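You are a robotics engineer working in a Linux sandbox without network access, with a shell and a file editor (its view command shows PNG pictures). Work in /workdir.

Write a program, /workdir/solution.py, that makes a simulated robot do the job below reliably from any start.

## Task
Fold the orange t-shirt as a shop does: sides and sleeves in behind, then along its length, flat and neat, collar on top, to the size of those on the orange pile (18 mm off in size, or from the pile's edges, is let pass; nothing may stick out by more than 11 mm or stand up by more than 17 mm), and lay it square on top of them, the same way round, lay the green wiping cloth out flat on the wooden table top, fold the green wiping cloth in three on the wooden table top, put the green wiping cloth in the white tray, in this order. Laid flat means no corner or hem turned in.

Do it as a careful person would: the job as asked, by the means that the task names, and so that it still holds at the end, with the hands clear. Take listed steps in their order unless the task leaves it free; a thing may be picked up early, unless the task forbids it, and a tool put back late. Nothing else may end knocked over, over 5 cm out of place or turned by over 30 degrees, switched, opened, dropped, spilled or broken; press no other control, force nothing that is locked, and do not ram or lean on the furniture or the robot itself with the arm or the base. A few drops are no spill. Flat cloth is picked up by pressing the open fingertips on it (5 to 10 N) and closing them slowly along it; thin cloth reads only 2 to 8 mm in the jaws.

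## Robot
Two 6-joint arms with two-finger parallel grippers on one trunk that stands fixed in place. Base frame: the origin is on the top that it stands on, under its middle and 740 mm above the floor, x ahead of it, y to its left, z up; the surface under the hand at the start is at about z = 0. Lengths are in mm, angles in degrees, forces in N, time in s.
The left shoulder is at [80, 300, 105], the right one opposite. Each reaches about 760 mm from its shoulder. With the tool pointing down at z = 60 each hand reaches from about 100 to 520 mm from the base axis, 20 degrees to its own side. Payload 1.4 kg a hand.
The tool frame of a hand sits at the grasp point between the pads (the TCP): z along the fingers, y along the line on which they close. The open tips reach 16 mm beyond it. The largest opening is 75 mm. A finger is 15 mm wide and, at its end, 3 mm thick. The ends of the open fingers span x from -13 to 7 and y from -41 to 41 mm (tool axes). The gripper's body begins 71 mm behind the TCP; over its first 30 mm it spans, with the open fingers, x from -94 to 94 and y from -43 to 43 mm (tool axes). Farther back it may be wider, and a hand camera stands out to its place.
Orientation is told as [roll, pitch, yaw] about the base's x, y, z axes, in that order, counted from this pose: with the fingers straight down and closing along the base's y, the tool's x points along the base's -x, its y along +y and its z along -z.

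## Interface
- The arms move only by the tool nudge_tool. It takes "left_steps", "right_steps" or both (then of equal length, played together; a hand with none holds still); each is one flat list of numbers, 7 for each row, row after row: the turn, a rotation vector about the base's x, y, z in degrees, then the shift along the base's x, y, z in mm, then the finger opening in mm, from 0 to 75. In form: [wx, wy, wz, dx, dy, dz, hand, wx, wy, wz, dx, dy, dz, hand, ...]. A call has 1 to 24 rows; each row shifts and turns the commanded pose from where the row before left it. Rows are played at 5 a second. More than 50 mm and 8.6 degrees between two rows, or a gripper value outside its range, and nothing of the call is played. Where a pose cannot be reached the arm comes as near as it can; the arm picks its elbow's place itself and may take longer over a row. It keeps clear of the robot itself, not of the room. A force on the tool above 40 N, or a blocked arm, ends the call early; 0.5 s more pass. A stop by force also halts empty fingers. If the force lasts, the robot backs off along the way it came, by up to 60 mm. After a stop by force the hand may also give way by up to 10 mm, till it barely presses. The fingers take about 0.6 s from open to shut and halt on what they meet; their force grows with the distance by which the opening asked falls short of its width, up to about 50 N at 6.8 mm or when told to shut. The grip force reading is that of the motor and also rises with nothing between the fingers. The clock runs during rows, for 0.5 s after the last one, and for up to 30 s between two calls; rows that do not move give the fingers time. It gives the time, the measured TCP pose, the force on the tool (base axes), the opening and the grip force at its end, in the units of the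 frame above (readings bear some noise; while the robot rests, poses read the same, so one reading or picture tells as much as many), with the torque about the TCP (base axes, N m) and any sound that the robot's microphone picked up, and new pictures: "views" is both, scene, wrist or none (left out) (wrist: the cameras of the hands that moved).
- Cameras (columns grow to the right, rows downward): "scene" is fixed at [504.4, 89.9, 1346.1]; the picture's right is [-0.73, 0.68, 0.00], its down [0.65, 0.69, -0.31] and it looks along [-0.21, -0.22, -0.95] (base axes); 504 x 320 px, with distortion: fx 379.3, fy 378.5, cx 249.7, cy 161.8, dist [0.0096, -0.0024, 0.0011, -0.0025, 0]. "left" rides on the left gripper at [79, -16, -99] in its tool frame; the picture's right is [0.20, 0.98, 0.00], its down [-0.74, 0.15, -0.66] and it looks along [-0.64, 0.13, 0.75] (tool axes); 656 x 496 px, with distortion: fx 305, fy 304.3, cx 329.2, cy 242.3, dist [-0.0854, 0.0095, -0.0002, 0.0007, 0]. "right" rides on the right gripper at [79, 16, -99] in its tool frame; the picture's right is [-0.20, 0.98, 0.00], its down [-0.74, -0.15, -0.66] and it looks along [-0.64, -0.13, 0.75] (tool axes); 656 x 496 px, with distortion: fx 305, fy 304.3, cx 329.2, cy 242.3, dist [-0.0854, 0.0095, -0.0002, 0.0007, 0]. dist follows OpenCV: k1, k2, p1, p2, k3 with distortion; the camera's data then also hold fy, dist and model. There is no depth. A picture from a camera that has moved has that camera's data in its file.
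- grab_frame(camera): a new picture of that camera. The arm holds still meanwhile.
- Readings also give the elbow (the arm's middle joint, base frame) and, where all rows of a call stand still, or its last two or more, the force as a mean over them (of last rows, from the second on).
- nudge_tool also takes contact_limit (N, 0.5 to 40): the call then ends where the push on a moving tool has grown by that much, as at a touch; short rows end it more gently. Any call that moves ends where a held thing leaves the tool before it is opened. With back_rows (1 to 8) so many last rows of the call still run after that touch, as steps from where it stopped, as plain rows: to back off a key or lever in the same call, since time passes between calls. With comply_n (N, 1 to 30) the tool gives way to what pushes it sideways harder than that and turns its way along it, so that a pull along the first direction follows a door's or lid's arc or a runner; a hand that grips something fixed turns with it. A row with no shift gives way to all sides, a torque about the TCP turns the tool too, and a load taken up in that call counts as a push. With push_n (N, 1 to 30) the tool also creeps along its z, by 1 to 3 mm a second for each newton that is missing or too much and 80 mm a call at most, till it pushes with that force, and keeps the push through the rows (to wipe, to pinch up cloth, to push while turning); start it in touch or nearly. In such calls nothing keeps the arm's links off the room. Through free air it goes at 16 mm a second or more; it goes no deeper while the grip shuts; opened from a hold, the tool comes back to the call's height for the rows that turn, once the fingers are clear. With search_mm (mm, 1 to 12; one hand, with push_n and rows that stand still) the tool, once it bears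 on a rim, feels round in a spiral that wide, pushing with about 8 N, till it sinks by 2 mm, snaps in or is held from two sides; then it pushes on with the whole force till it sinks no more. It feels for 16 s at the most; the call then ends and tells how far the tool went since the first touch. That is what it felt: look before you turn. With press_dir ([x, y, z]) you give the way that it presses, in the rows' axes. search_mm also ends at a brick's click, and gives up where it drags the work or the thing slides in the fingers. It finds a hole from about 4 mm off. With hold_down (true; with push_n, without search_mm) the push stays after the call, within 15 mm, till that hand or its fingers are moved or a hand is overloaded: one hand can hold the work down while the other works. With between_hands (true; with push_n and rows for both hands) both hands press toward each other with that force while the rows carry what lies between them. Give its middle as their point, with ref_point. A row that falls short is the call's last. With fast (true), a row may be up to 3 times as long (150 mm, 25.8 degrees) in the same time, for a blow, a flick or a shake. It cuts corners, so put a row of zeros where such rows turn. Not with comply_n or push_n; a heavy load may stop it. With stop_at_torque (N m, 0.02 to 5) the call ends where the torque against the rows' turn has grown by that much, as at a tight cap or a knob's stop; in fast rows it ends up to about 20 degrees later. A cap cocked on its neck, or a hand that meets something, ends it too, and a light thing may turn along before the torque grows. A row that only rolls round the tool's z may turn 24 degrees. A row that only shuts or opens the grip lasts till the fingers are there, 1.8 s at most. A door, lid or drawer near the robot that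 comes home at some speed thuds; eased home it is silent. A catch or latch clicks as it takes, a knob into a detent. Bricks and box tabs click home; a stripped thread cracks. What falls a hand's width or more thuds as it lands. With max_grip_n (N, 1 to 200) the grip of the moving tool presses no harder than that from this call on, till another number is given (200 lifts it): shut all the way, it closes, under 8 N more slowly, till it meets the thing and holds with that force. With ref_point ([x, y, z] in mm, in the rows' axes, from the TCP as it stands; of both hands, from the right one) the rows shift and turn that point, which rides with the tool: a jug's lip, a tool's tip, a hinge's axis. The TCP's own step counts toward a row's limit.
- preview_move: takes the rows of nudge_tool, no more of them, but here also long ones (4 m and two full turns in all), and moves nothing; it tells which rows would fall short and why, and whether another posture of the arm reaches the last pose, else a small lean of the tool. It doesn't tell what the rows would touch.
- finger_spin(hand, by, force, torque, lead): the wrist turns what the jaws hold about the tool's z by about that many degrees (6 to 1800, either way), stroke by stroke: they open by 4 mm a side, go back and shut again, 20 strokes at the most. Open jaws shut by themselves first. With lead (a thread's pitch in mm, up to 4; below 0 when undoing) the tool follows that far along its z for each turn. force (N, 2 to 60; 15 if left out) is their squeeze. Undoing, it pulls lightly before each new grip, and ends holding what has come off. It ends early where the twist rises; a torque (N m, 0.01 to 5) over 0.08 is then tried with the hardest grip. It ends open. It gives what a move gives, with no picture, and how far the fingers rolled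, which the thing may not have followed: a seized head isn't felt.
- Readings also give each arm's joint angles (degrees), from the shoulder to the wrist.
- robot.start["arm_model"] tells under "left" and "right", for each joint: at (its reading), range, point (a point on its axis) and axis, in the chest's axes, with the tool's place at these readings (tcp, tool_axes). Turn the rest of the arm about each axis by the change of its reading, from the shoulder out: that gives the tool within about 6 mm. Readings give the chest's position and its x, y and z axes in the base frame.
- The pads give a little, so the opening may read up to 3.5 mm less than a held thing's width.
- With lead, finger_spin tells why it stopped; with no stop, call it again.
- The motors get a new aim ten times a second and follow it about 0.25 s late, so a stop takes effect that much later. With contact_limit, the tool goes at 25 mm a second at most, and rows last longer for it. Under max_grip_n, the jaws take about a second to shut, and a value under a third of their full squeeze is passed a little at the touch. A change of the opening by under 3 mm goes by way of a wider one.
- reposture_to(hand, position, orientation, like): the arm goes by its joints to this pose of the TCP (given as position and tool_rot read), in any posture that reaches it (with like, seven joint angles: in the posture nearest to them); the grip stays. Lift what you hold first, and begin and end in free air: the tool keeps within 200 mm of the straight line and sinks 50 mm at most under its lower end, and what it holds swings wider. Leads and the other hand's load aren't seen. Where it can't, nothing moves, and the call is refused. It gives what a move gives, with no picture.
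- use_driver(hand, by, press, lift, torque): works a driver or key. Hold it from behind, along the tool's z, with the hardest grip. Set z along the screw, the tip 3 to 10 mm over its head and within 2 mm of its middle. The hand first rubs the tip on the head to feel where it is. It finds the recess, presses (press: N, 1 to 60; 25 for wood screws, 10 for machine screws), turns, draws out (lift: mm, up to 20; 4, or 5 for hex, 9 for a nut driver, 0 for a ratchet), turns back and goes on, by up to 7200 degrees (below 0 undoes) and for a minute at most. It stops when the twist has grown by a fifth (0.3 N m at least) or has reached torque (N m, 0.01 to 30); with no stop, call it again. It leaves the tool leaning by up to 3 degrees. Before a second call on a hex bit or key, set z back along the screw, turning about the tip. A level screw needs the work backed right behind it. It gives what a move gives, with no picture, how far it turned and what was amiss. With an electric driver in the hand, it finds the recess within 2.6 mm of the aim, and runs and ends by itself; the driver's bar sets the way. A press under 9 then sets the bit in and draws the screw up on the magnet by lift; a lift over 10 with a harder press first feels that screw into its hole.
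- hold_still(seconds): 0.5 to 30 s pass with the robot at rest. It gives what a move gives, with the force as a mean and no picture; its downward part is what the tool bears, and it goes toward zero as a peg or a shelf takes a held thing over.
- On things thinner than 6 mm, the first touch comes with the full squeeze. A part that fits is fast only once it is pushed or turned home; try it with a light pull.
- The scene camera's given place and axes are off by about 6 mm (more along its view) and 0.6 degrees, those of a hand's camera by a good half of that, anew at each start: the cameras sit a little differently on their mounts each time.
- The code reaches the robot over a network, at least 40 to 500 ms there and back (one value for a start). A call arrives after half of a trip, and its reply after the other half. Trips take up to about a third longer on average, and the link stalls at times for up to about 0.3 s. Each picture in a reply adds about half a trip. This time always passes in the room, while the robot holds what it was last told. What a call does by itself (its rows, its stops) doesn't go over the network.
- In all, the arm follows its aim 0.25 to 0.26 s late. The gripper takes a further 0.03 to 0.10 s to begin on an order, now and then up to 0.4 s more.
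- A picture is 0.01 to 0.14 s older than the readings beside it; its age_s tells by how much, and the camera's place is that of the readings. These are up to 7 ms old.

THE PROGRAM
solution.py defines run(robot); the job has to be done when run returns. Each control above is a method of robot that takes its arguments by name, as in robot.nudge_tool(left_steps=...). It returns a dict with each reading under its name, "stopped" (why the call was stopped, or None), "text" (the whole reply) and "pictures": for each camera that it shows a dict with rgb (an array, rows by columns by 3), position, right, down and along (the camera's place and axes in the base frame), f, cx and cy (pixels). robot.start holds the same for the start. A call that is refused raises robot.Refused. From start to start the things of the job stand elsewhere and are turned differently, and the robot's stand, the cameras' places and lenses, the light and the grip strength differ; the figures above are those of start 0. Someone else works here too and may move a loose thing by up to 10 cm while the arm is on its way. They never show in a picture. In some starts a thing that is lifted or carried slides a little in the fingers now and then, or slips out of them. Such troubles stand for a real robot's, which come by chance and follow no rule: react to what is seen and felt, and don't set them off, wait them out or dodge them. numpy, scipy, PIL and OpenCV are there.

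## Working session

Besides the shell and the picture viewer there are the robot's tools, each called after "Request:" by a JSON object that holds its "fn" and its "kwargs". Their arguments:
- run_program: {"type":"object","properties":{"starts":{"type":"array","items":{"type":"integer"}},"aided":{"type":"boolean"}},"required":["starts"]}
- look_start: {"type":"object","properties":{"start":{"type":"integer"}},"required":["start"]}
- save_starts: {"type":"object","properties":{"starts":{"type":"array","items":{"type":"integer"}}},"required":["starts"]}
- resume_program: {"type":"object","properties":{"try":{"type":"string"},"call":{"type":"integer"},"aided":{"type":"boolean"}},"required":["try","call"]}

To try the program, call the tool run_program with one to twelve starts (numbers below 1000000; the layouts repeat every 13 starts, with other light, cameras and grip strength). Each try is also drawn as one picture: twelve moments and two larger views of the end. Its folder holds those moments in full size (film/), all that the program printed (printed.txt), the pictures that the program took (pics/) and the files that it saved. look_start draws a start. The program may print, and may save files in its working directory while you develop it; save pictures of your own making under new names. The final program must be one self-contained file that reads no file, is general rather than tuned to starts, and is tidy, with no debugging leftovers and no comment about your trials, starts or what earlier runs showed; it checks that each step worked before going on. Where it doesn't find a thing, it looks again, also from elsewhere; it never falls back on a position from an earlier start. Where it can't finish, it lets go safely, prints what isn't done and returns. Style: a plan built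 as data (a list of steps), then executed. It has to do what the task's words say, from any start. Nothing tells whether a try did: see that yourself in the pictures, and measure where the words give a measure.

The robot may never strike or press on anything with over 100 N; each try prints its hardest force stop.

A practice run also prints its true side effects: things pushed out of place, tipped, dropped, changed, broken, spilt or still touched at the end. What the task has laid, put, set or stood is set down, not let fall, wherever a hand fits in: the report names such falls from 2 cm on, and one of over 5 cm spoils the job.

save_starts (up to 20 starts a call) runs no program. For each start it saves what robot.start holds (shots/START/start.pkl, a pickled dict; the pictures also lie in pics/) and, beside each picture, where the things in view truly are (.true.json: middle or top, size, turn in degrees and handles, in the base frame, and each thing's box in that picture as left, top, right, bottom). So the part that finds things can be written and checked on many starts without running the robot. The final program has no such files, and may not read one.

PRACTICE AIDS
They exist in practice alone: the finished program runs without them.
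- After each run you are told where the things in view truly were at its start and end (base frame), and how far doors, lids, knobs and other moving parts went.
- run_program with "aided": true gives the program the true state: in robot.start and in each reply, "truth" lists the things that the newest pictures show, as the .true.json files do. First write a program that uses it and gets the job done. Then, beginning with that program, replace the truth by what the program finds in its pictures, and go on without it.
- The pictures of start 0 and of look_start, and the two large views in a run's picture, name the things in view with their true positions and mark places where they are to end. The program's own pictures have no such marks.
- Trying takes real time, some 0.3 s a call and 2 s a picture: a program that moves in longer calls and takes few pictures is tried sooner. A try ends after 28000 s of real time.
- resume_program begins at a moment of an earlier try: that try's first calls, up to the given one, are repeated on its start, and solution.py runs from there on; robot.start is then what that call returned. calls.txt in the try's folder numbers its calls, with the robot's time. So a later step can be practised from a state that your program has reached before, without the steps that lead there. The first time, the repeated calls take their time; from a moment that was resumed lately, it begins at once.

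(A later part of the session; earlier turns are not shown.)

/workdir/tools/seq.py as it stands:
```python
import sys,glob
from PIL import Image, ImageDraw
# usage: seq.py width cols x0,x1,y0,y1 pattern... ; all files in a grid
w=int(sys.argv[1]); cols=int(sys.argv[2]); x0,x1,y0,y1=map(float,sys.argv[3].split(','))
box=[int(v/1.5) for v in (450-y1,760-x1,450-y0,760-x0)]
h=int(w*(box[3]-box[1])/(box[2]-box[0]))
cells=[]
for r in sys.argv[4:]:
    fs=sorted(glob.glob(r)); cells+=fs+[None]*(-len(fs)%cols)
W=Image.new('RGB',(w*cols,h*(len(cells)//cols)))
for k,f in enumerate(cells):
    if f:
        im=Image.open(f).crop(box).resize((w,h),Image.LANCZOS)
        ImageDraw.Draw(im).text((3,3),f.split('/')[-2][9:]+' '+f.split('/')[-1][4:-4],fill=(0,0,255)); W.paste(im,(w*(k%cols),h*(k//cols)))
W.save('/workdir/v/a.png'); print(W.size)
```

View /workdir/v/a.png

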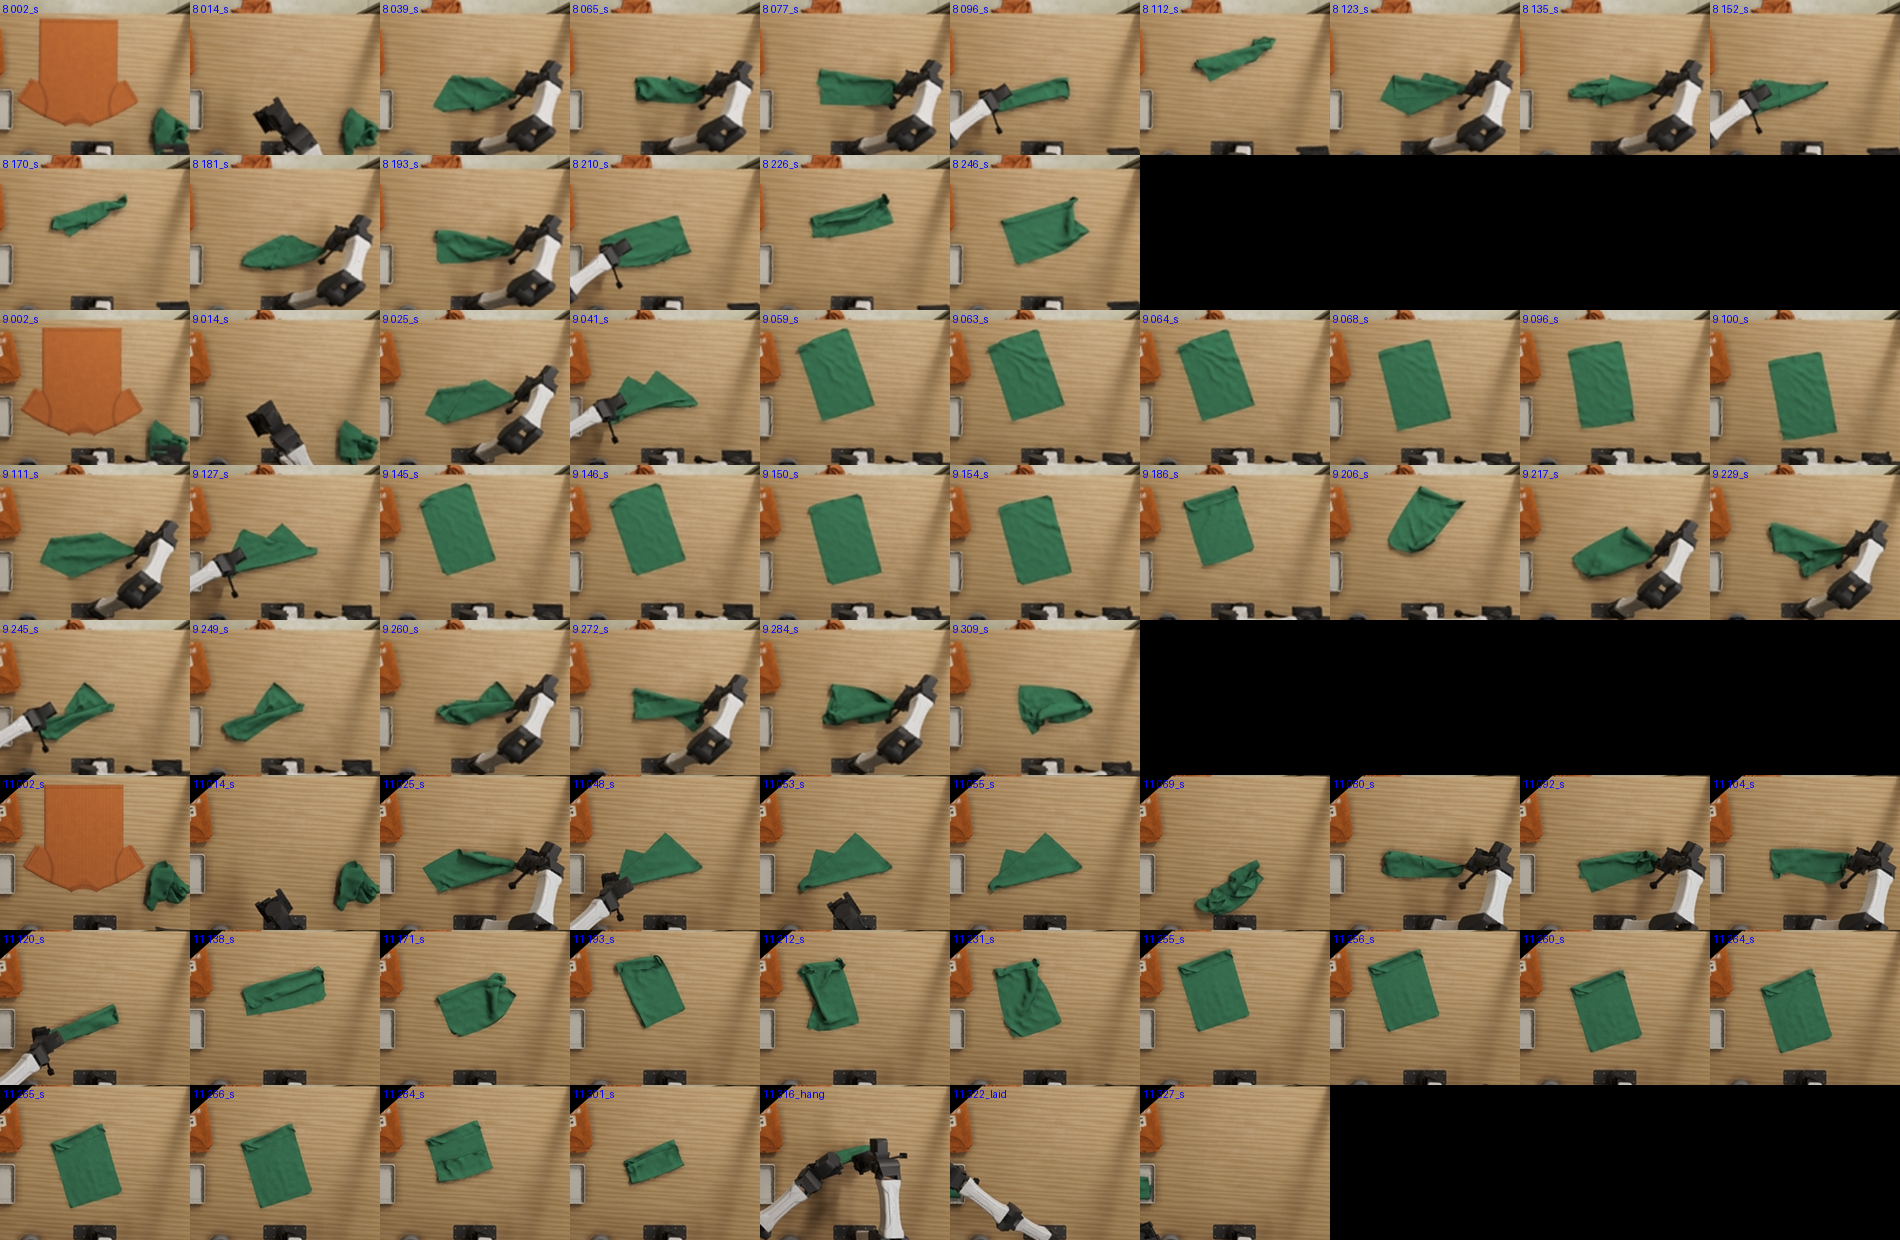

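```bash
cd /workdir; ls runs | sed 's/_start.*//' | uniq -c | tr '\n' ' '; echo; for r in 014 015 016 018; do for n in 0 4 6 8 9 11; do f=runs/${r}_start$n/log.txt; [ -f $f ] && echo $r $n pinches $(grep -c '^edge' $f) miss $(grep MISS $f | grep -o "left\|right" | wc -l) $(grep -c 'flat?' $f); done; done; grep -n 'G = ' -A2 old/r16/g_green.py; sed -n '/^def close_on/,/^def let_go/p' old/r16/e_hand.py | grep -v '#dev'; sed -n '/^def tip_grip/,/^def edge_worth/p' old/r16/g_green.py | head -40
```

```text
      1 003       2 004       6 006       8 007      12 008       8 009       1 010       1 011       8 012      12 013      12 014       1 015      12 016       9 017      12 018 
014 0 pinches 8 miss 0 0
014 4 pinches 4 miss 0 0
014 6 pinches 5 miss 0 0
014 8 pinches 14 miss 0 3
014 9 pinches 6 miss 0 0
014 11 pinches 7 miss 0 0
016 0 pinches 12 miss 2 3
016 4 pinches 24 miss 9 0
016 6 pinches 17 miss 1 0
016 8 pinches 27 miss 16 1
016 9 pinches 16 miss 4 2
016 11 pinches 22 miss 4 4
018 0 pinches 24 miss 7 0
018 4 pinches 26 miss 14 0
018 6 pinches 20 miss 4 0
018 8 pinches 19 miss 4 0
018 9 pinches 24 miss 7 8
018 11 pinches 28 miss 3 3
9:G = dict(inset=20.0, bite=28.0, outside=24.0, force=7.0, drop=10.0, prefer="diag", spin=1.0, roll=45.0, unpinch=False)
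10-
11-
def close_on(rig, patch, grips, force, sure):
    """Looks at each grip's place from close by, presses and shuts the fingers there, and leaves that pose in the grip."""
    for side, grip in grips.items():
        grip.shift = rig.offsets.at(side, grip.jaws)[0]
    tools = {side: pinching_tool(rig.arms[side], grip) for side, grip in grips.items()}

    def pose(side, shut, height=0.0):
        grip, tool = grips[side], tools[side]
        outer = tool[:, 1] * np.sign(tool[:2, 1] @ along(grip.normal))
        opening = 0 if shut else grip.span
        xy = grip.jaws - grip.shift + opening * unit(outer[:2])
        return Pose(at_height(xy, rig.contact(side, xy) + height) - outer * opening / 2, tool, opening)

    stop = rig.travel({side: pose(side, False, HOVER) for side in grips})
    check(stop is None, stop)
    for side, grip in grips.items():
        sighting = sight(rig, side, patch.colour)
        align(patch, [sighting])
        if sure:
            learn(rig, side, sighting)
        edge = grip.locate(sighting.cast(patch.level)[0])
        check(edge is not None or sighting.fit > 0.6 or not sure, "the cloth is not where it was seen")
        grip.edge, grip.shift = grip.edge if edge is None else edge, sighting.shift
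    rig.move({side: [pose(side, False, 26), pose(side, False, 14)] for side in grips})
    lag = {side: np.clip(rig.read(side).tip - rig.aim[side].tip, -12, 12) * [1, 1, 0] for side in grips}
    rig.move({side: [pose(side, False).shifted(-lag[side]), rig.pressing(side, pose(side, False).shifted(-lag[side]), 0.8 * force)]
              for side in grips})
    rig.move({side: [rig.pressing(side, pose(side, True).shifted(-lag[side]), force)] for side in grips}, grip_speed=35, speed=60)
    for side, grip in grips.items():
        grip.pose = pose(side, True)
    rig.move({side: [grip.pose.shifted(8 * UP)] for side, grip in grips.items()})


def let_go(rig, ways, opening=22.0, slide=30.0):
def tip_grips(rig, side, tip, prefer=None, outside=None):
    """The pinches on a tip that the arm can make, as (cost, grip), cheapest first."""
    arm, found = rig.arms[side], []
    start = tip.xy - G["inset"] * along(tip.normal)
    radial = arm.outward(start)
    for heading in radial + np.arange(-112.5, 113, 7.5):
        skew = wrap(heading + 90 - tip.normal, 180)
        grip = Grip(start, tip.normal + skew, G["bite"], wrap(heading), at_tip(tip.xy, tip.normal, G["inset"]),
                    outside=G["outside"] if outside is None else outside)
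        jaws = rig.offsets.to_arm(side, grip.jaws)
        if abs(skew) > 50 or np.linalg.norm(jaws - arm.base[:2]) < 140 + 50 * max(math.cos(math.radians(heading - radial)), 0):
            continue
        for grip.lean in np.arange(0, 40, 3.0):
            tool = tool_axes(heading, grip.lean)
            if all(room > 5 and abs(q[5]) < 114 for q, room in (arm.solve(at_height(jaws, z), tool) for z in (5, HOVER + 5))):
                wish = skew if prefer is None else wrap(grip.normal - prefer)
                if rig.headroom(side, Pose(at_height(jaws + 12 * along(grip.normal), 0), tool)) > 8:
                    found.append((abs(wish) + 0.9 * grip.lean + 0.1 * abs(heading - radial), grip))
                break
    return sorted(found, key=lambda choice: choice[0])


def pair_grips(rig, tips, prefer, outside=None):
    """The best pinches on a tip for each hand that keep the arms apart, and their cost; (None, inf) if there are none."""
    choices = [[(cost, grip, rig.skeleton(side, Pose(at_height(grip.jaws, 20), tool_axes(grip.heading, grip.lean))))
                for cost, grip in tip_grips(rig, side, tips[side], prefer[side], outside)] for side in SIDES]
    for left, right in sorted(((a, b) for a in choices[0] for b in choices[1]), key=lambda pair: pair[0][0] + pair[1][0]):
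        if spatial.distance.cdist(left[2], right[2]).min() > 128:
            return {"left": left[1], "right": right[1]}, left[0] + right[0]
    return None, math.inf


def best_pair(rig, cloth):
    """Grips on the two tips that most likely end one free edge, and that edge's length; None if no pair is promising."""
    tips, pairs = tips_of(cloth), []
    for left, right in ((a, b) for a in tips for b in tips if a is not b):
        line = Frame(right.xy, heading_of(left.xy - right.xy))
        span, local = np.linalg.norm(left.xy - right.xy), line.local(cloth.outline)
        slant = wrap(line.heading - 90 - MAT.heading)
        edge = min((CLOTH_SHORT, CLOTH_LONG), key=lambda size: abs(span + 15 - size))
```

```bash
cd /workdir; python3 tools/seq.py 190 10 20,740,-750,130 'runs/016_start0/top_*' 'runs/016_start4/top_*' 'runs/016_start6/top_*' 'runs/016_start8/top_*' 'runs/016_start9/top_*' 'runs/016_start11/top_*'
```

```text
(1900, 2325)
```

View /workdir/v/a.png

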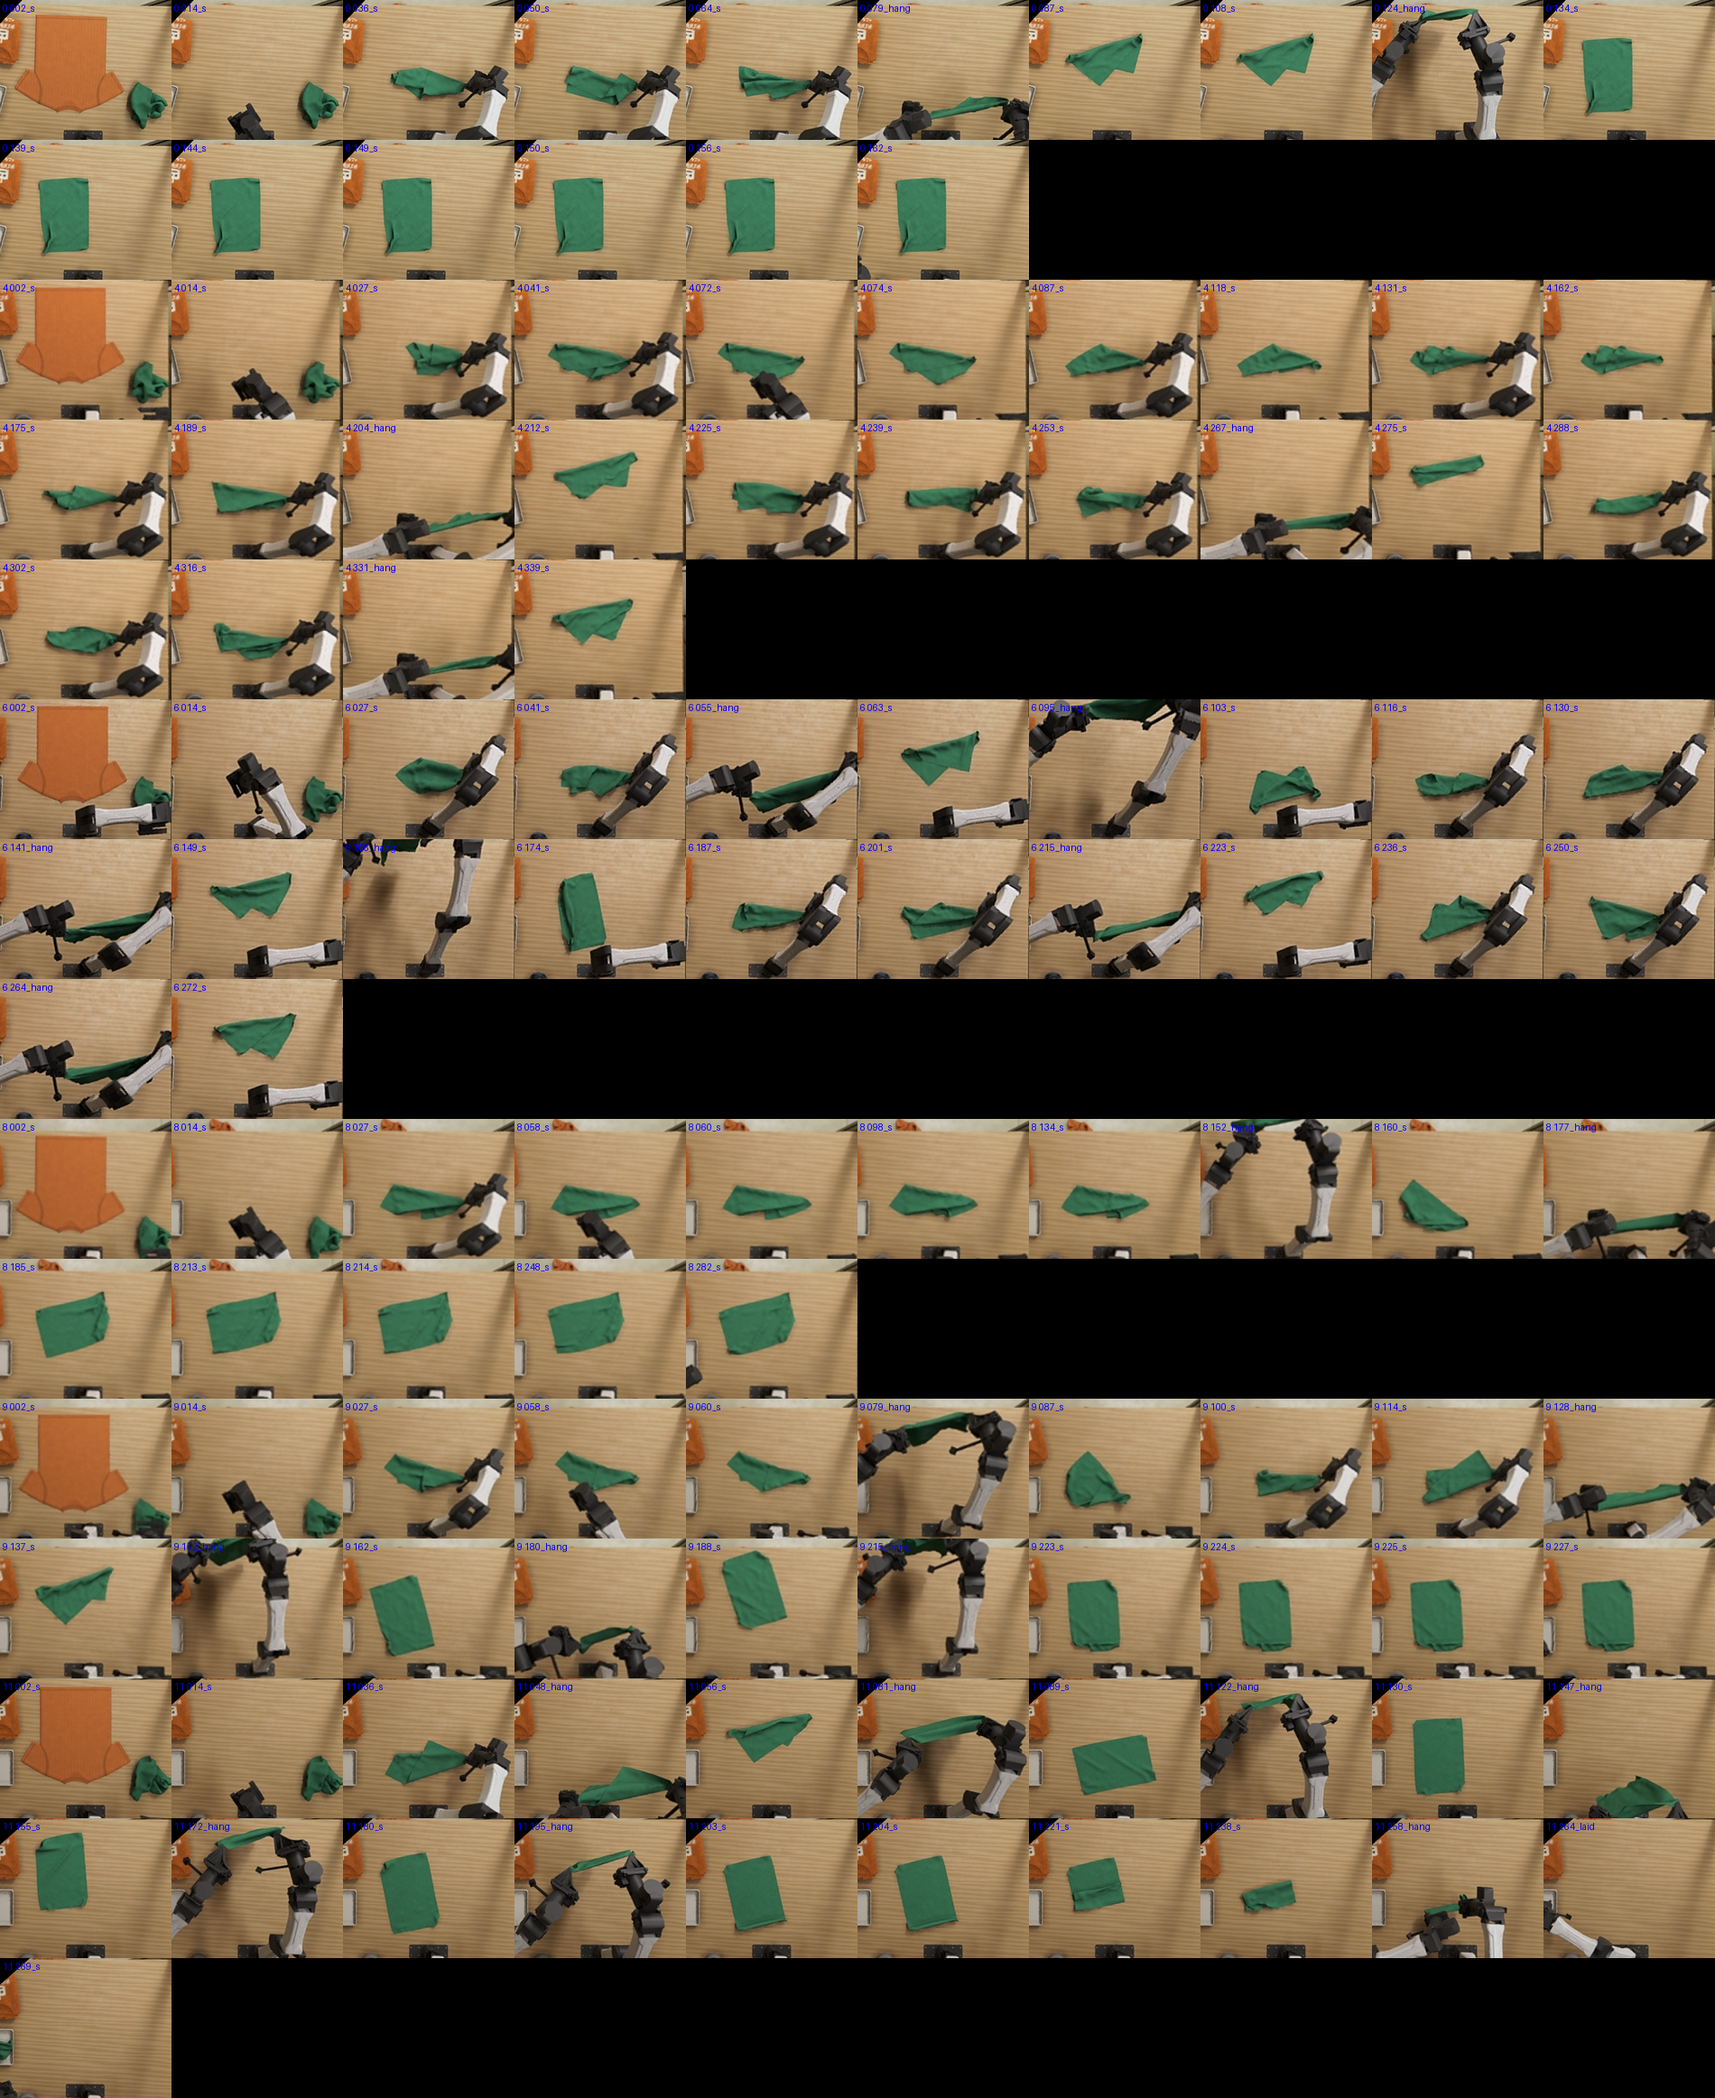

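```bash
cd /workdir; ls; wc -l src/*.py; cat src/a_kin.py src/b_cam.py src/c_rig.py
```

```text
old
pics
runs
shots
solution.py
src
start0
tools
v
   162 src/a_kin.py
    61 src/b_cam.py
   198 src/c_rig.py
   257 src/d_see.py
    77 src/dev.py
    21 src/e10.py
    24 src/e11.py
    74 src/e12.py
    56 src/e2.py
    40 src/e3.py
    40 src/e4.py
    69 src/e5.py
    47 src/e6.py
    12 src/e7.py
    67 src/e8.py
    15 src/e9.py
   308 src/e_hand.py
   196 src/f_shirt.py
   346 src/g_green.py
    90 src/x1.py
   101 src/x2.py
  2261 total
import math

import cv2
import numpy as np
from scipy import ndimage, optimize, spatial
from scipy.spatial.transform import Rotation

SIDES = ("left", "right")
UP = np.array([0.0, 0.0, 1.0])


# ---------------------------------------------------------------- geometry

def unit(v):
    v = np.asarray(v, float)
    return v / max(np.linalg.norm(v), 1e-9)


def heading_of(v):
    return math.degrees(math.atan2(v[1], v[0]))


def along(heading):
    return np.array([math.cos(math.radians(heading)), math.sin(math.radians(heading))])


def wrap(angle, period=360.0):
    return (angle + period / 2) % period - period / 2


def at_height(xy, z):
    return np.array([xy[0], xy[1], z], float)


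def turn(axis, degrees):
    return Rotation.from_rotvec(unit(axis) * math.radians(degrees)).as_matrix()


def turn_between(a, b):
    """Rotation vector in degrees that takes the axes a to the axes b."""
    return Rotation.from_matrix(b @ a.T).as_rotvec(degrees=True)


FINGERS_DOWN = np.diag([-1.0, 1.0, -1.0])


def tool_axes(heading, lean=0.0, roll=0.0):
    """Fingers down, closing across `heading`; the tips lean toward it, and roll toward its left."""
    return turn(UP, heading) @ turn([1, 0, 0], roll) @ turn([0, 1, 0], -lean) @ FINGERS_DOWN


# -------------------------------------------------------------- kinematics

TIP = np.array([-3.0, 0.0, 16.0])


class Arm:
    """Closed-form model of one arm. Poses are those of the point between the fingertips."""

    JOINTS = (0, 1, 3, 4, 5, 6)
    STIFFNESS = np.array([80.0, 80.0, 80.0, 10.0, 10.0, 10.0])

    def __init__(self, side, start):
        model = start["arm_model"][side]
        points = np.array(model["point"]) + np.array(start["chest position"])
        axes = np.array(model["tool_axes"]).T
        self.mirror = np.diag([1.0, -1.0 if side == "left" else 1.0, 1.0])
        self.base = np.array([points[0][0], points[0][1], points[1][2]])
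        self.offset = np.linalg.norm(points[1][:2] - points[0][:2])
        self.upper = np.linalg.norm(points[3] - points[1])
        self.fore = np.linalg.norm(points[4] - points[3])
        fore = points[4] - points[3]
        self.crook = model["at"][1] + model["at"][3] - math.degrees(math.atan2(np.hypot(*fore[:2]), fore[2]))
        wrist = points[6] + axes[:, 2] * ((points[5] - points[6]) @ axes[:, 2])
        self.link = np.linalg.norm(wrist - points[4])
        tcp = np.array(model["tcp"]) + np.array(start["chest position"])
        self.hand = axes.T @ (tcp - wrist) * [1, 0, 1] + TIP
        self.limits = np.array([model["range"][j] for j in self.JOINTS], float)

    def frames(self, q):
        """Points on the six joint axes, the axes, the tip and the tool's axes."""
        a1, a2, a3, a4, a5, a6 = np.radians(q)
        out = np.array([math.cos(a1), math.sin(a1), 0.0])
        across = np.array([-math.sin(a1), math.cos(a1), 0.0])
        ray = lambda angle: math.sin(angle) * out + math.cos(angle) * UP
        shoulder = self.offset * out
        elbow = shoulder + self.upper * ray(a2)
        knuckle = elbow + self.fore * ray(a2 + a3 - math.radians(self.crook))
        wrist = knuckle + self.link * ray(a2 + a3 + a4)
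        z = math.sin(a5) * ray(a2 + a3 + a4) + math.cos(a5) * across
        hinge = ray(a2 + a3 + a4 + math.pi / 2)
        x = math.cos(a6) * hinge + math.sin(a6) * np.cross(z, hinge)
        m = self.mirror
        tool = np.column_stack([m @ x, np.cross(m @ z, m @ x), m @ z])
        points = np.array([0 * UP, shoulder, elbow, knuckle, wrist, wrist]) @ m + self.base
        axes = np.array([UP, across, across, across, hinge, z]) @ m * m[1, 1]
        return points, axes, points[4] + tool @ self.hand, tool

    def solve(self, tip, tool):
        """Joint angles for a pose, and the margin (degrees, or mm of stretch) that the first five joints have left."""
        m = self.mirror
        wrist = m @ (tip - tool @ self.hand - self.base)
        x, z = m @ tool[:, 0], m @ tool[:, 2]
        a1 = math.atan2(wrist[1], wrist[0])
        out = np.array([math.cos(a1), math.sin(a1), 0.0])
        across = np.array([-math.sin(a1), math.cos(a1), 0.0])
        pitch = math.atan2(z @ out, z[2]) % (2 * math.pi)
        a5 = math.acos(np.clip(z @ across, -1, 1))
        hinge = math.cos(pitch) * out - math.sin(pitch) * UP
        a6 = math.atan2(x @ np.cross(z, hinge), x @ hinge)
        r = wrist @ out - self.link * math.sin(pitch) - self.offset
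        h = wrist[2] - self.link * math.cos(pitch)
        span = math.hypot(r, h)
        bend = math.acos(np.clip((span ** 2 - self.upper ** 2 - self.fore ** 2) / (2 * self.upper * self.fore), -1, 1))
        a2 = math.atan2(r, h) - math.atan2(self.fore * math.sin(bend), self.upper + self.fore * math.cos(bend))
        a3 = bend + math.radians(self.crook)
        q = np.degrees([a1, a2, a3, pitch - a2 - a3, a5, a6])
        room = np.minimum(q - self.limits[:, 0], self.limits[:, 1] - q)
        return q, min(room[:5].min(), self.upper + self.fore - span)

    def jacobian(self, q):
        points, axes, tip, _ = self.frames(q)
        return np.vstack([np.cross(axes, tip - points).T / 1000, axes.T])

    def pushing(self, tip, tool, force):
        """The pose to command so that the soft joints, held at the given pose, push with `force`."""
        q, _ = self.solve(tip, tool)
        torque = self.jacobian(q)[:3].T @ force
        return self.frames(q + np.degrees(torque / self.STIFFNESS))[2:]

    def easy_lean(self, tip, heading, roll=0.0, least=0.0, most=90.0, margin=8.0):
        """The smallest lean from `least` on at which the pose is reached with a margin, else the best one."""
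        leans = np.arange(least, most + 0.1, 2.0)
        margins = np.array([self.solve(tip, tool_axes(heading, lean, roll))[1] for lean in leans])
        return leans[np.argmax(np.minimum(margins, margin))]

    def eased(self, tip, tool, margin=6.0):
        """The tool's axes, tilted away from the shoulder no more than the arm needs to get there."""
        hand, ray, best, most = unit(tool @ self.hand), unit(tip - self.base), tool, -math.inf
        for tilt in np.arange(0, math.degrees(math.acos(min(hand @ ray, 1))) + 1, 1.5):
            tilted = turn(np.cross(hand, ray), tilt) @ tool
            if tilt and (tip - tilted @ self.hand - self.base)[:2] @ unit(ray[:2]) < 60:
                break
            room = self.solve(tip, tilted)[1]
            if room >= margin:
                return tilted
            if room > most:
                best, most = tilted, room
        return best

    def nearest(self, tip, tool, margin=2.5):
        """The pose itself if it is within reach, else one close to it that is."""
        tool = self.eased(tip, tool, margin)
        q, room = self.solve(tip, tool)
        low, high = self.limits[:, 0] + margin, self.limits[:, 1] - margin
        if room >= margin and low[5] <= q[5] <= high[5]:
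            return tip, tool
        low[2] = self.crook + 11
        return self.frames(np.clip(q, low, high))[2:]

    def outward(self, point):
        return heading_of(np.asarray(point)[:2] - self.base[:2])


# ----------------------------------------------------------------- cameras

class Camera:
    """One picture with the place and lens of the camera that took it."""

    def __init__(self, picture):
        self.rgb = np.ascontiguousarray(np.asarray(picture["rgb"], np.uint8))
        self.position = np.array(picture["position"], float)
        axes = np.column_stack([picture["right"], picture["down"], picture["along"]])
        self.axes = Rotation.from_matrix(axes).as_matrix()
        self.focal = np.array([picture["f"], picture.get("fy", picture["f"])], float)
        self.centre = np.array([picture["cx"], picture["cy"]], float)
        self.dist = np.array(picture.get("dist", np.zeros(5)), float)

    def project(self, points):
        """Pixels of base-frame points; far outside the picture for points out of view."""
        local = (np.asarray(points, float) - self.position) @ self.axes
        depth = local[..., 2]
        x, y = (local[..., k] / np.maximum(depth, 1.0) for k in (0, 1))
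        r2 = x * x + y * y
        k1, k2, p1, p2, k3 = self.dist
        gain = 1 + r2 * (k1 + r2 * (k2 + r2 * k3))
        bent = np.stack([x * gain + 2 * p1 * x * y + p2 * (r2 + 2 * x * x),
                         y * gain + p1 * (r2 + 2 * y * y) + 2 * p2 * x * y], -1)
        return np.where(((depth > 1) & (r2 < 4))[..., None], bent * self.focal + self.centre, -1e4)

    def rays(self, pixels):
        lens = np.array([[self.focal[0], 0, self.centre[0]], [0, self.focal[1], self.centre[1]], [0, 0, 1]])
        flat = cv2.undistortPoints(np.asarray(pixels, float).reshape(-1, 1, 2), lens, self.dist).reshape(-1, 2)
        return np.column_stack([flat, np.ones(len(flat))]) @ self.axes.T

    def on_level(self, pixels, z=0.0):
        rays = self.rays(pixels)
        return (self.position + rays * ((z - self.position[2]) / rays[:, 2:]))[:, :2]


class Grid:
    """A map of a level: the picture's top is far from the robot, its left is the robot's left."""

    def __init__(self, x_range, y_range, cell):
        self.top, self.left, self.cell = x_range[1], y_range[1], cell
        self.shape = (int((x_range[1] - x_range[0]) / cell), int((y_range[1] - y_range[0]) / cell))

    def to_base(self, cols_rows):
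        cols_rows = np.asarray(cols_rows, float)
        return np.stack([self.top - cols_rows[..., 1] * self.cell, self.left - cols_rows[..., 0] * self.cell], -1)

    def to_cells(self, xy):
        xy = np.asarray(xy, float)
        return np.stack([self.left - xy[..., 1], self.top - xy[..., 0]], -1) / self.cell

    def points(self):
        return self.to_base(np.stack(np.meshgrid(np.arange(self.shape[1]), np.arange(self.shape[0])), -1))

    def draw(self, camera, image, z=0.0, interpolation=cv2.INTER_LINEAR):
        """What `image` (aligned with the camera's picture) shows on the level z."""
        xy = self.points()
        pixels = camera.project(np.dstack([xy, np.full(self.shape, float(z))])).astype(np.float32)
        return cv2.remap(image, pixels[..., 0], pixels[..., 1], interpolation)


# ------------------------------------------------------------------ motion

HULL = np.array([(x, y, z) for x in (-42, 16) for y in (-52, 0, 52) for z in (-71, -101)]
                + [(x, y, z) for x in (60, 96) for y in (-36, 0, 36) for z in (-82, -120)], float)


class Pose:
    def __init__(self, tip, tool, opening=None):
        self.tip, self.tool, self.opening = np.array(tip, float), np.array(tool, float), opening

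    @property
    def tcp(self):
        return self.tip - self.tool @ TIP

    def shifted(self, by, opening=None):
        return Pose(self.tip + by, self.tool, self.opening if opening is None else opening)

    def toward(self, other, share):
        spin = Rotation.from_rotvec(turn_between(self.tool, other.tool) * share, degrees=True).as_matrix()
        return Pose(self.tip + (other.tip - self.tip) * share, spin @ self.tool,
                    self.opening + (other.opening - self.opening) * share)


class Offsets:
    """How far the scene camera's map lies from each hand's readings, learnt from the hand cameras.

    A Gaussian process: both hands share the scene camera's error, and each adds its own.
    """

    MIDDLE = np.array([400.0, -200.0])

    def __init__(self):
        self.samples = []

    def add(self, side, xy, shift):
        self.samples.append((side, np.array(xy), np.array(shift)))

    def covariance(self, side_a, a, side_b, b):
        linear = 0.018 ** 2 * ((a - self.MIDDLE) @ (b - self.MIDDLE))
        own = 5 ** 2 + linear + 3 ** 2 * math.exp(-np.sum((a - b) ** 2) / (2 * 150 ** 2))
        return 12 ** 2 + linear + (side_a == side_b) * own

    def at(self, side, xy):
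        """The shift from reading to map there, and how unsure it is."""
        if not self.samples:
            return np.zeros(2), 18.0
        xy = np.array(xy[:2], float)
        known = np.array([[self.covariance(*a[:2], *b[:2]) for b in self.samples] for a in self.samples])
        link = np.array([self.covariance(side, xy, *a[:2]) for a in self.samples])
        weights = np.linalg.solve(known + 9 * np.eye(len(link)), link)
        doubt = max(self.covariance(side, xy, side, xy) - weights @ link, 0)
        return weights @ np.array([a[2] for a in self.samples]), math.sqrt(doubt + 25)

    def to_arm(self, side, xy):
        return np.array(xy[:2]) - self.at(side, xy)[0]


PARKED = {"left": 0.0, "right": -85.0}


class Rig:
    """Both arms: keeps the commanded poses and turns paths into rows."""

    def __init__(self, robot):
        self.robot, self.reply = robot, dict(robot.start)
        self.arms = {side: Arm(side, robot.start) for side in SIDES}
        self.aim = {side: self.read(side) for side in SIDES}
        self.adrift = set()
        self.offsets = Offsets()
        self.obstacles = {}

    def read(self, side):
        tool = Rotation.from_euler("xyz", self.reply[side + "_tool_rot"], degrees=True).as_matrix() @ FINGERS_DOWN
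        tip = np.array(self.reply[side + "_position"]) + tool @ TIP
        return Pose(tip, tool, float(np.clip(self.reply[side + "_grip_width"], 0, 75)))

    def rows_along(self, paths, speed, grip_speed):
        """One pose a row for each hand; the hands pass their waypoints together."""
        def between(starts, goals, shift, spin, opening):
            count = max(max(np.linalg.norm(goal.tcp - starts[side].tcp) / shift, abs(goal.opening - starts[side].opening) / opening,
                            np.linalg.norm(turn_between(starts[side].tool, goal.tool)) / spin, 1) for side, goal in goals.items())
            count = math.ceil(count - 1e-6)
            return [{side: starts[side].toward(goal, (n + 1) / count) for side, goal in goals.items()} for n in range(count)]

        last = {side: self.aim[side] for side in paths}
        rows = [last]
        for k in range(max(map(len, paths.values()))):
            goals = {side: path[min(k, len(path) - 1)] for side, path in paths.items()}
            goals = {side: Pose(goal.tip, goal.tool, last[side].opening if goal.opening is None else goal.opening)
                     for side, goal in goals.items()}
            for row in between(last, goals, min(speed / 5, 120), np.clip(speed / 25, 8, 20), grip_speed / 5):
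                reached = {side: Pose(*self.arms[side].nearest(pose.tip, pose.tool), pose.opening) for side, pose in row.items()}
                rows += between(rows[-1], reached, 145, 25, 80)
            last = goals
        return {side: [row[side] for row in rows[1:]] for side in paths}

    def move(self, paths, speed=200.0, grip_speed=150.0, **options):
        """Plays the waypoints of one hand or both. Tells why it stopped early, else None."""
        rows = self.rows_along(paths, speed, grip_speed)
        count = len(next(iter(rows.values())))
        for first in range(0, count, 24):
            steps = {}
            for side in rows:
                poses = [self.aim[side]] + rows[side][first:first + 24]
                steps[side + "_steps"] = [[*turn_between(a.tool, b.tool), *(b.tcp - a.tcp), min(max(b.opening, 0), 75)]
                                          for a, b in zip(poses, poses[1:])]
                self.aim[side] = poses[-1]
            table = np.vstack(list(steps.values()))
            extra = dict(options)
            if np.linalg.norm(table[:, :3], axis=1).max() > 8.5 or np.linalg.norm(table[:, 3:6], axis=1).max() > 49.5:
                extra["fast"] = True
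            self.reply = self.robot.nudge_tool(**{k: [float(v) for row in t for v in row] for k, t in steps.items()}, **extra)
            short = [line for line in self.reply["text"].splitlines() if "out of reach" in line]
            if self.reply["stopped"] or short:
                for side in rows:
                    here = self.read(side)
                    self.aim[side] = Pose(here.tip, here.tool, self.aim[side].opening)
                self.adrift |= set(rows)
                return self.reply["stopped"] or short[0]
        return None

    def pose(self, side, xy, z, heading=None, opening=None, lean=0.0, roll=0.0):
        """A pose with the fingers as steep as the arm allows, but leaning by at least `lean`."""
        arm, tip = self.arms[side], at_height(xy, z)
        heading = arm.outward(tip) if heading is None else heading
        return Pose(tip, tool_axes(heading, arm.easy_lean(tip, heading, roll, lean), roll), opening)

    def headroom(self, side, pose):
        """How far the gripper's body and camera are above the table and the obstacles, which are blocks with their heights."""
        hull = pose.tcp + HULL @ pose.tool.T
        xy, floor = hull[:, :2] + self.offsets.at(side, pose.tip)[0], np.zeros(len(hull))
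        for block, top in self.obstacles.items():
            gap = (np.abs(block.frame.local(xy)) - [block.length / 2, block.width / 2]).max(axis=1)
            floor = np.maximum(floor, top - 2.5 * np.maximum(gap - 6, 0))
        return (hull[:, 2] - floor).min()

    def tilted(self, side, xy, z, tool, opening=None):
        """A pose with the given axes, tilted as far as its reach demands and raised as far as obstacles do."""
        tip = at_height(xy, z)
        pose = Pose(tip, self.arms[side].eased(tip, tool), opening)
        return pose.shifted(max(14 - self.headroom(side, pose), 0) * UP)

    def contact(self, side, xy):
        """What the tip's height reads when it touches the table; the arm sags as it stretches."""
        return 2 + 6 * (np.linalg.norm(np.asarray(xy)[:2] - self.arms[side].base[:2]) / 600) ** 2

    def pressing(self, side, pose, newtons):
        return Pose(*self.arms[side].pushing(pose.tip, pose.tool, -newtons * UP), pose.opening)

    def by_joints(self, side, start, goal, count):
        """Waypoints from one pose to another, straight in the joints, which keeps them within reach."""
        arm = self.arms[side]
        q0, q1 = arm.solve(start.tip, start.tool)[0], arm.solve(goal.tip, goal.tool)[0]
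        return [Pose(*arm.frames(q0 + (q1 - q0) * (k + 1) / count)[2:], goal.opening) for k in range(count)]

    def travel(self, goals, **options):
        """Free moves from poses above the work to others."""
        count = 1
        for side, goal in goals.items():
            arm, start = self.arms[side], self.aim[side]
            swing = np.abs(arm.solve(goal.tip, goal.tool)[0] - arm.solve(start.tip, start.tool)[0]).max()
            count = max(count, math.ceil(np.linalg.norm(goal.tip - start.tip) / 80), math.ceil(swing / 16))
        paths = {side: self.by_joints(side, self.aim[side], goal, count) for side, goal in goals.items()}
        return self.move(paths, speed=600, grip_speed=400, **options)

    def park(self, headings=PARKED):
        """Draws the arms back from the table's middle, out of the scene camera's way."""
        goals = {side: self.pose(side, self.arms[side].base[:2] + 200 * along(heading), 200) for side, heading in headings.items()}
        goals = {side: goal for side, goal in goals.items() if np.linalg.norm(goal.tip - self.aim[side].tip) > 1}
        if goals:
            self.travel(goals)
        for side in self.adrift & set(goals):
            goal = goals[side]
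            joints = np.insert(self.arms[side].solve(goal.tip, goal.tool)[0], 2, 0.0)
            angles = Rotation.from_matrix(goal.tool @ FINGERS_DOWN).as_euler("xyz", degrees=True)
            self.reply = self.robot.reposture_to(hand=side, position=goal.tcp.tolist(), orientation=angles.tolist(),
                                                 like=joints.tolist())
            self.aim[side] = Pose(goal.tip, goal.tool, self.aim[side].opening)
            self.adrift.discard(side)

    def skeleton(self, side, pose):
        """Points along an arm's middle line, and on to its hand camera."""
        arm = self.arms[side]
        joints, axes, _, _ = arm.frames(arm.solve(pose.tip, pose.tool)[0])
        motor = joints[4] - 45 * axes[4] * arm.mirror[1, 1]
        chain = [*joints[1:5], motor, joints[4], pose.tip - 70 * pose.tool[:, 2], pose.tcp + pose.tool @ [55, 0, -100]]
        return np.vstack([np.linspace(a, b, 6) for a, b in zip(chain, chain[1:])])

    def look(self, name):
        picture = Picture(self.robot.grab_frame(camera=name)["pictures"][name])
        if name in SIDES:
            picture.hide_gripper(self.read(name))
        else:
            for side in SIDES:
                picture.hide_arm(self.skeleton(side, self.read(side)))
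        return picture
```

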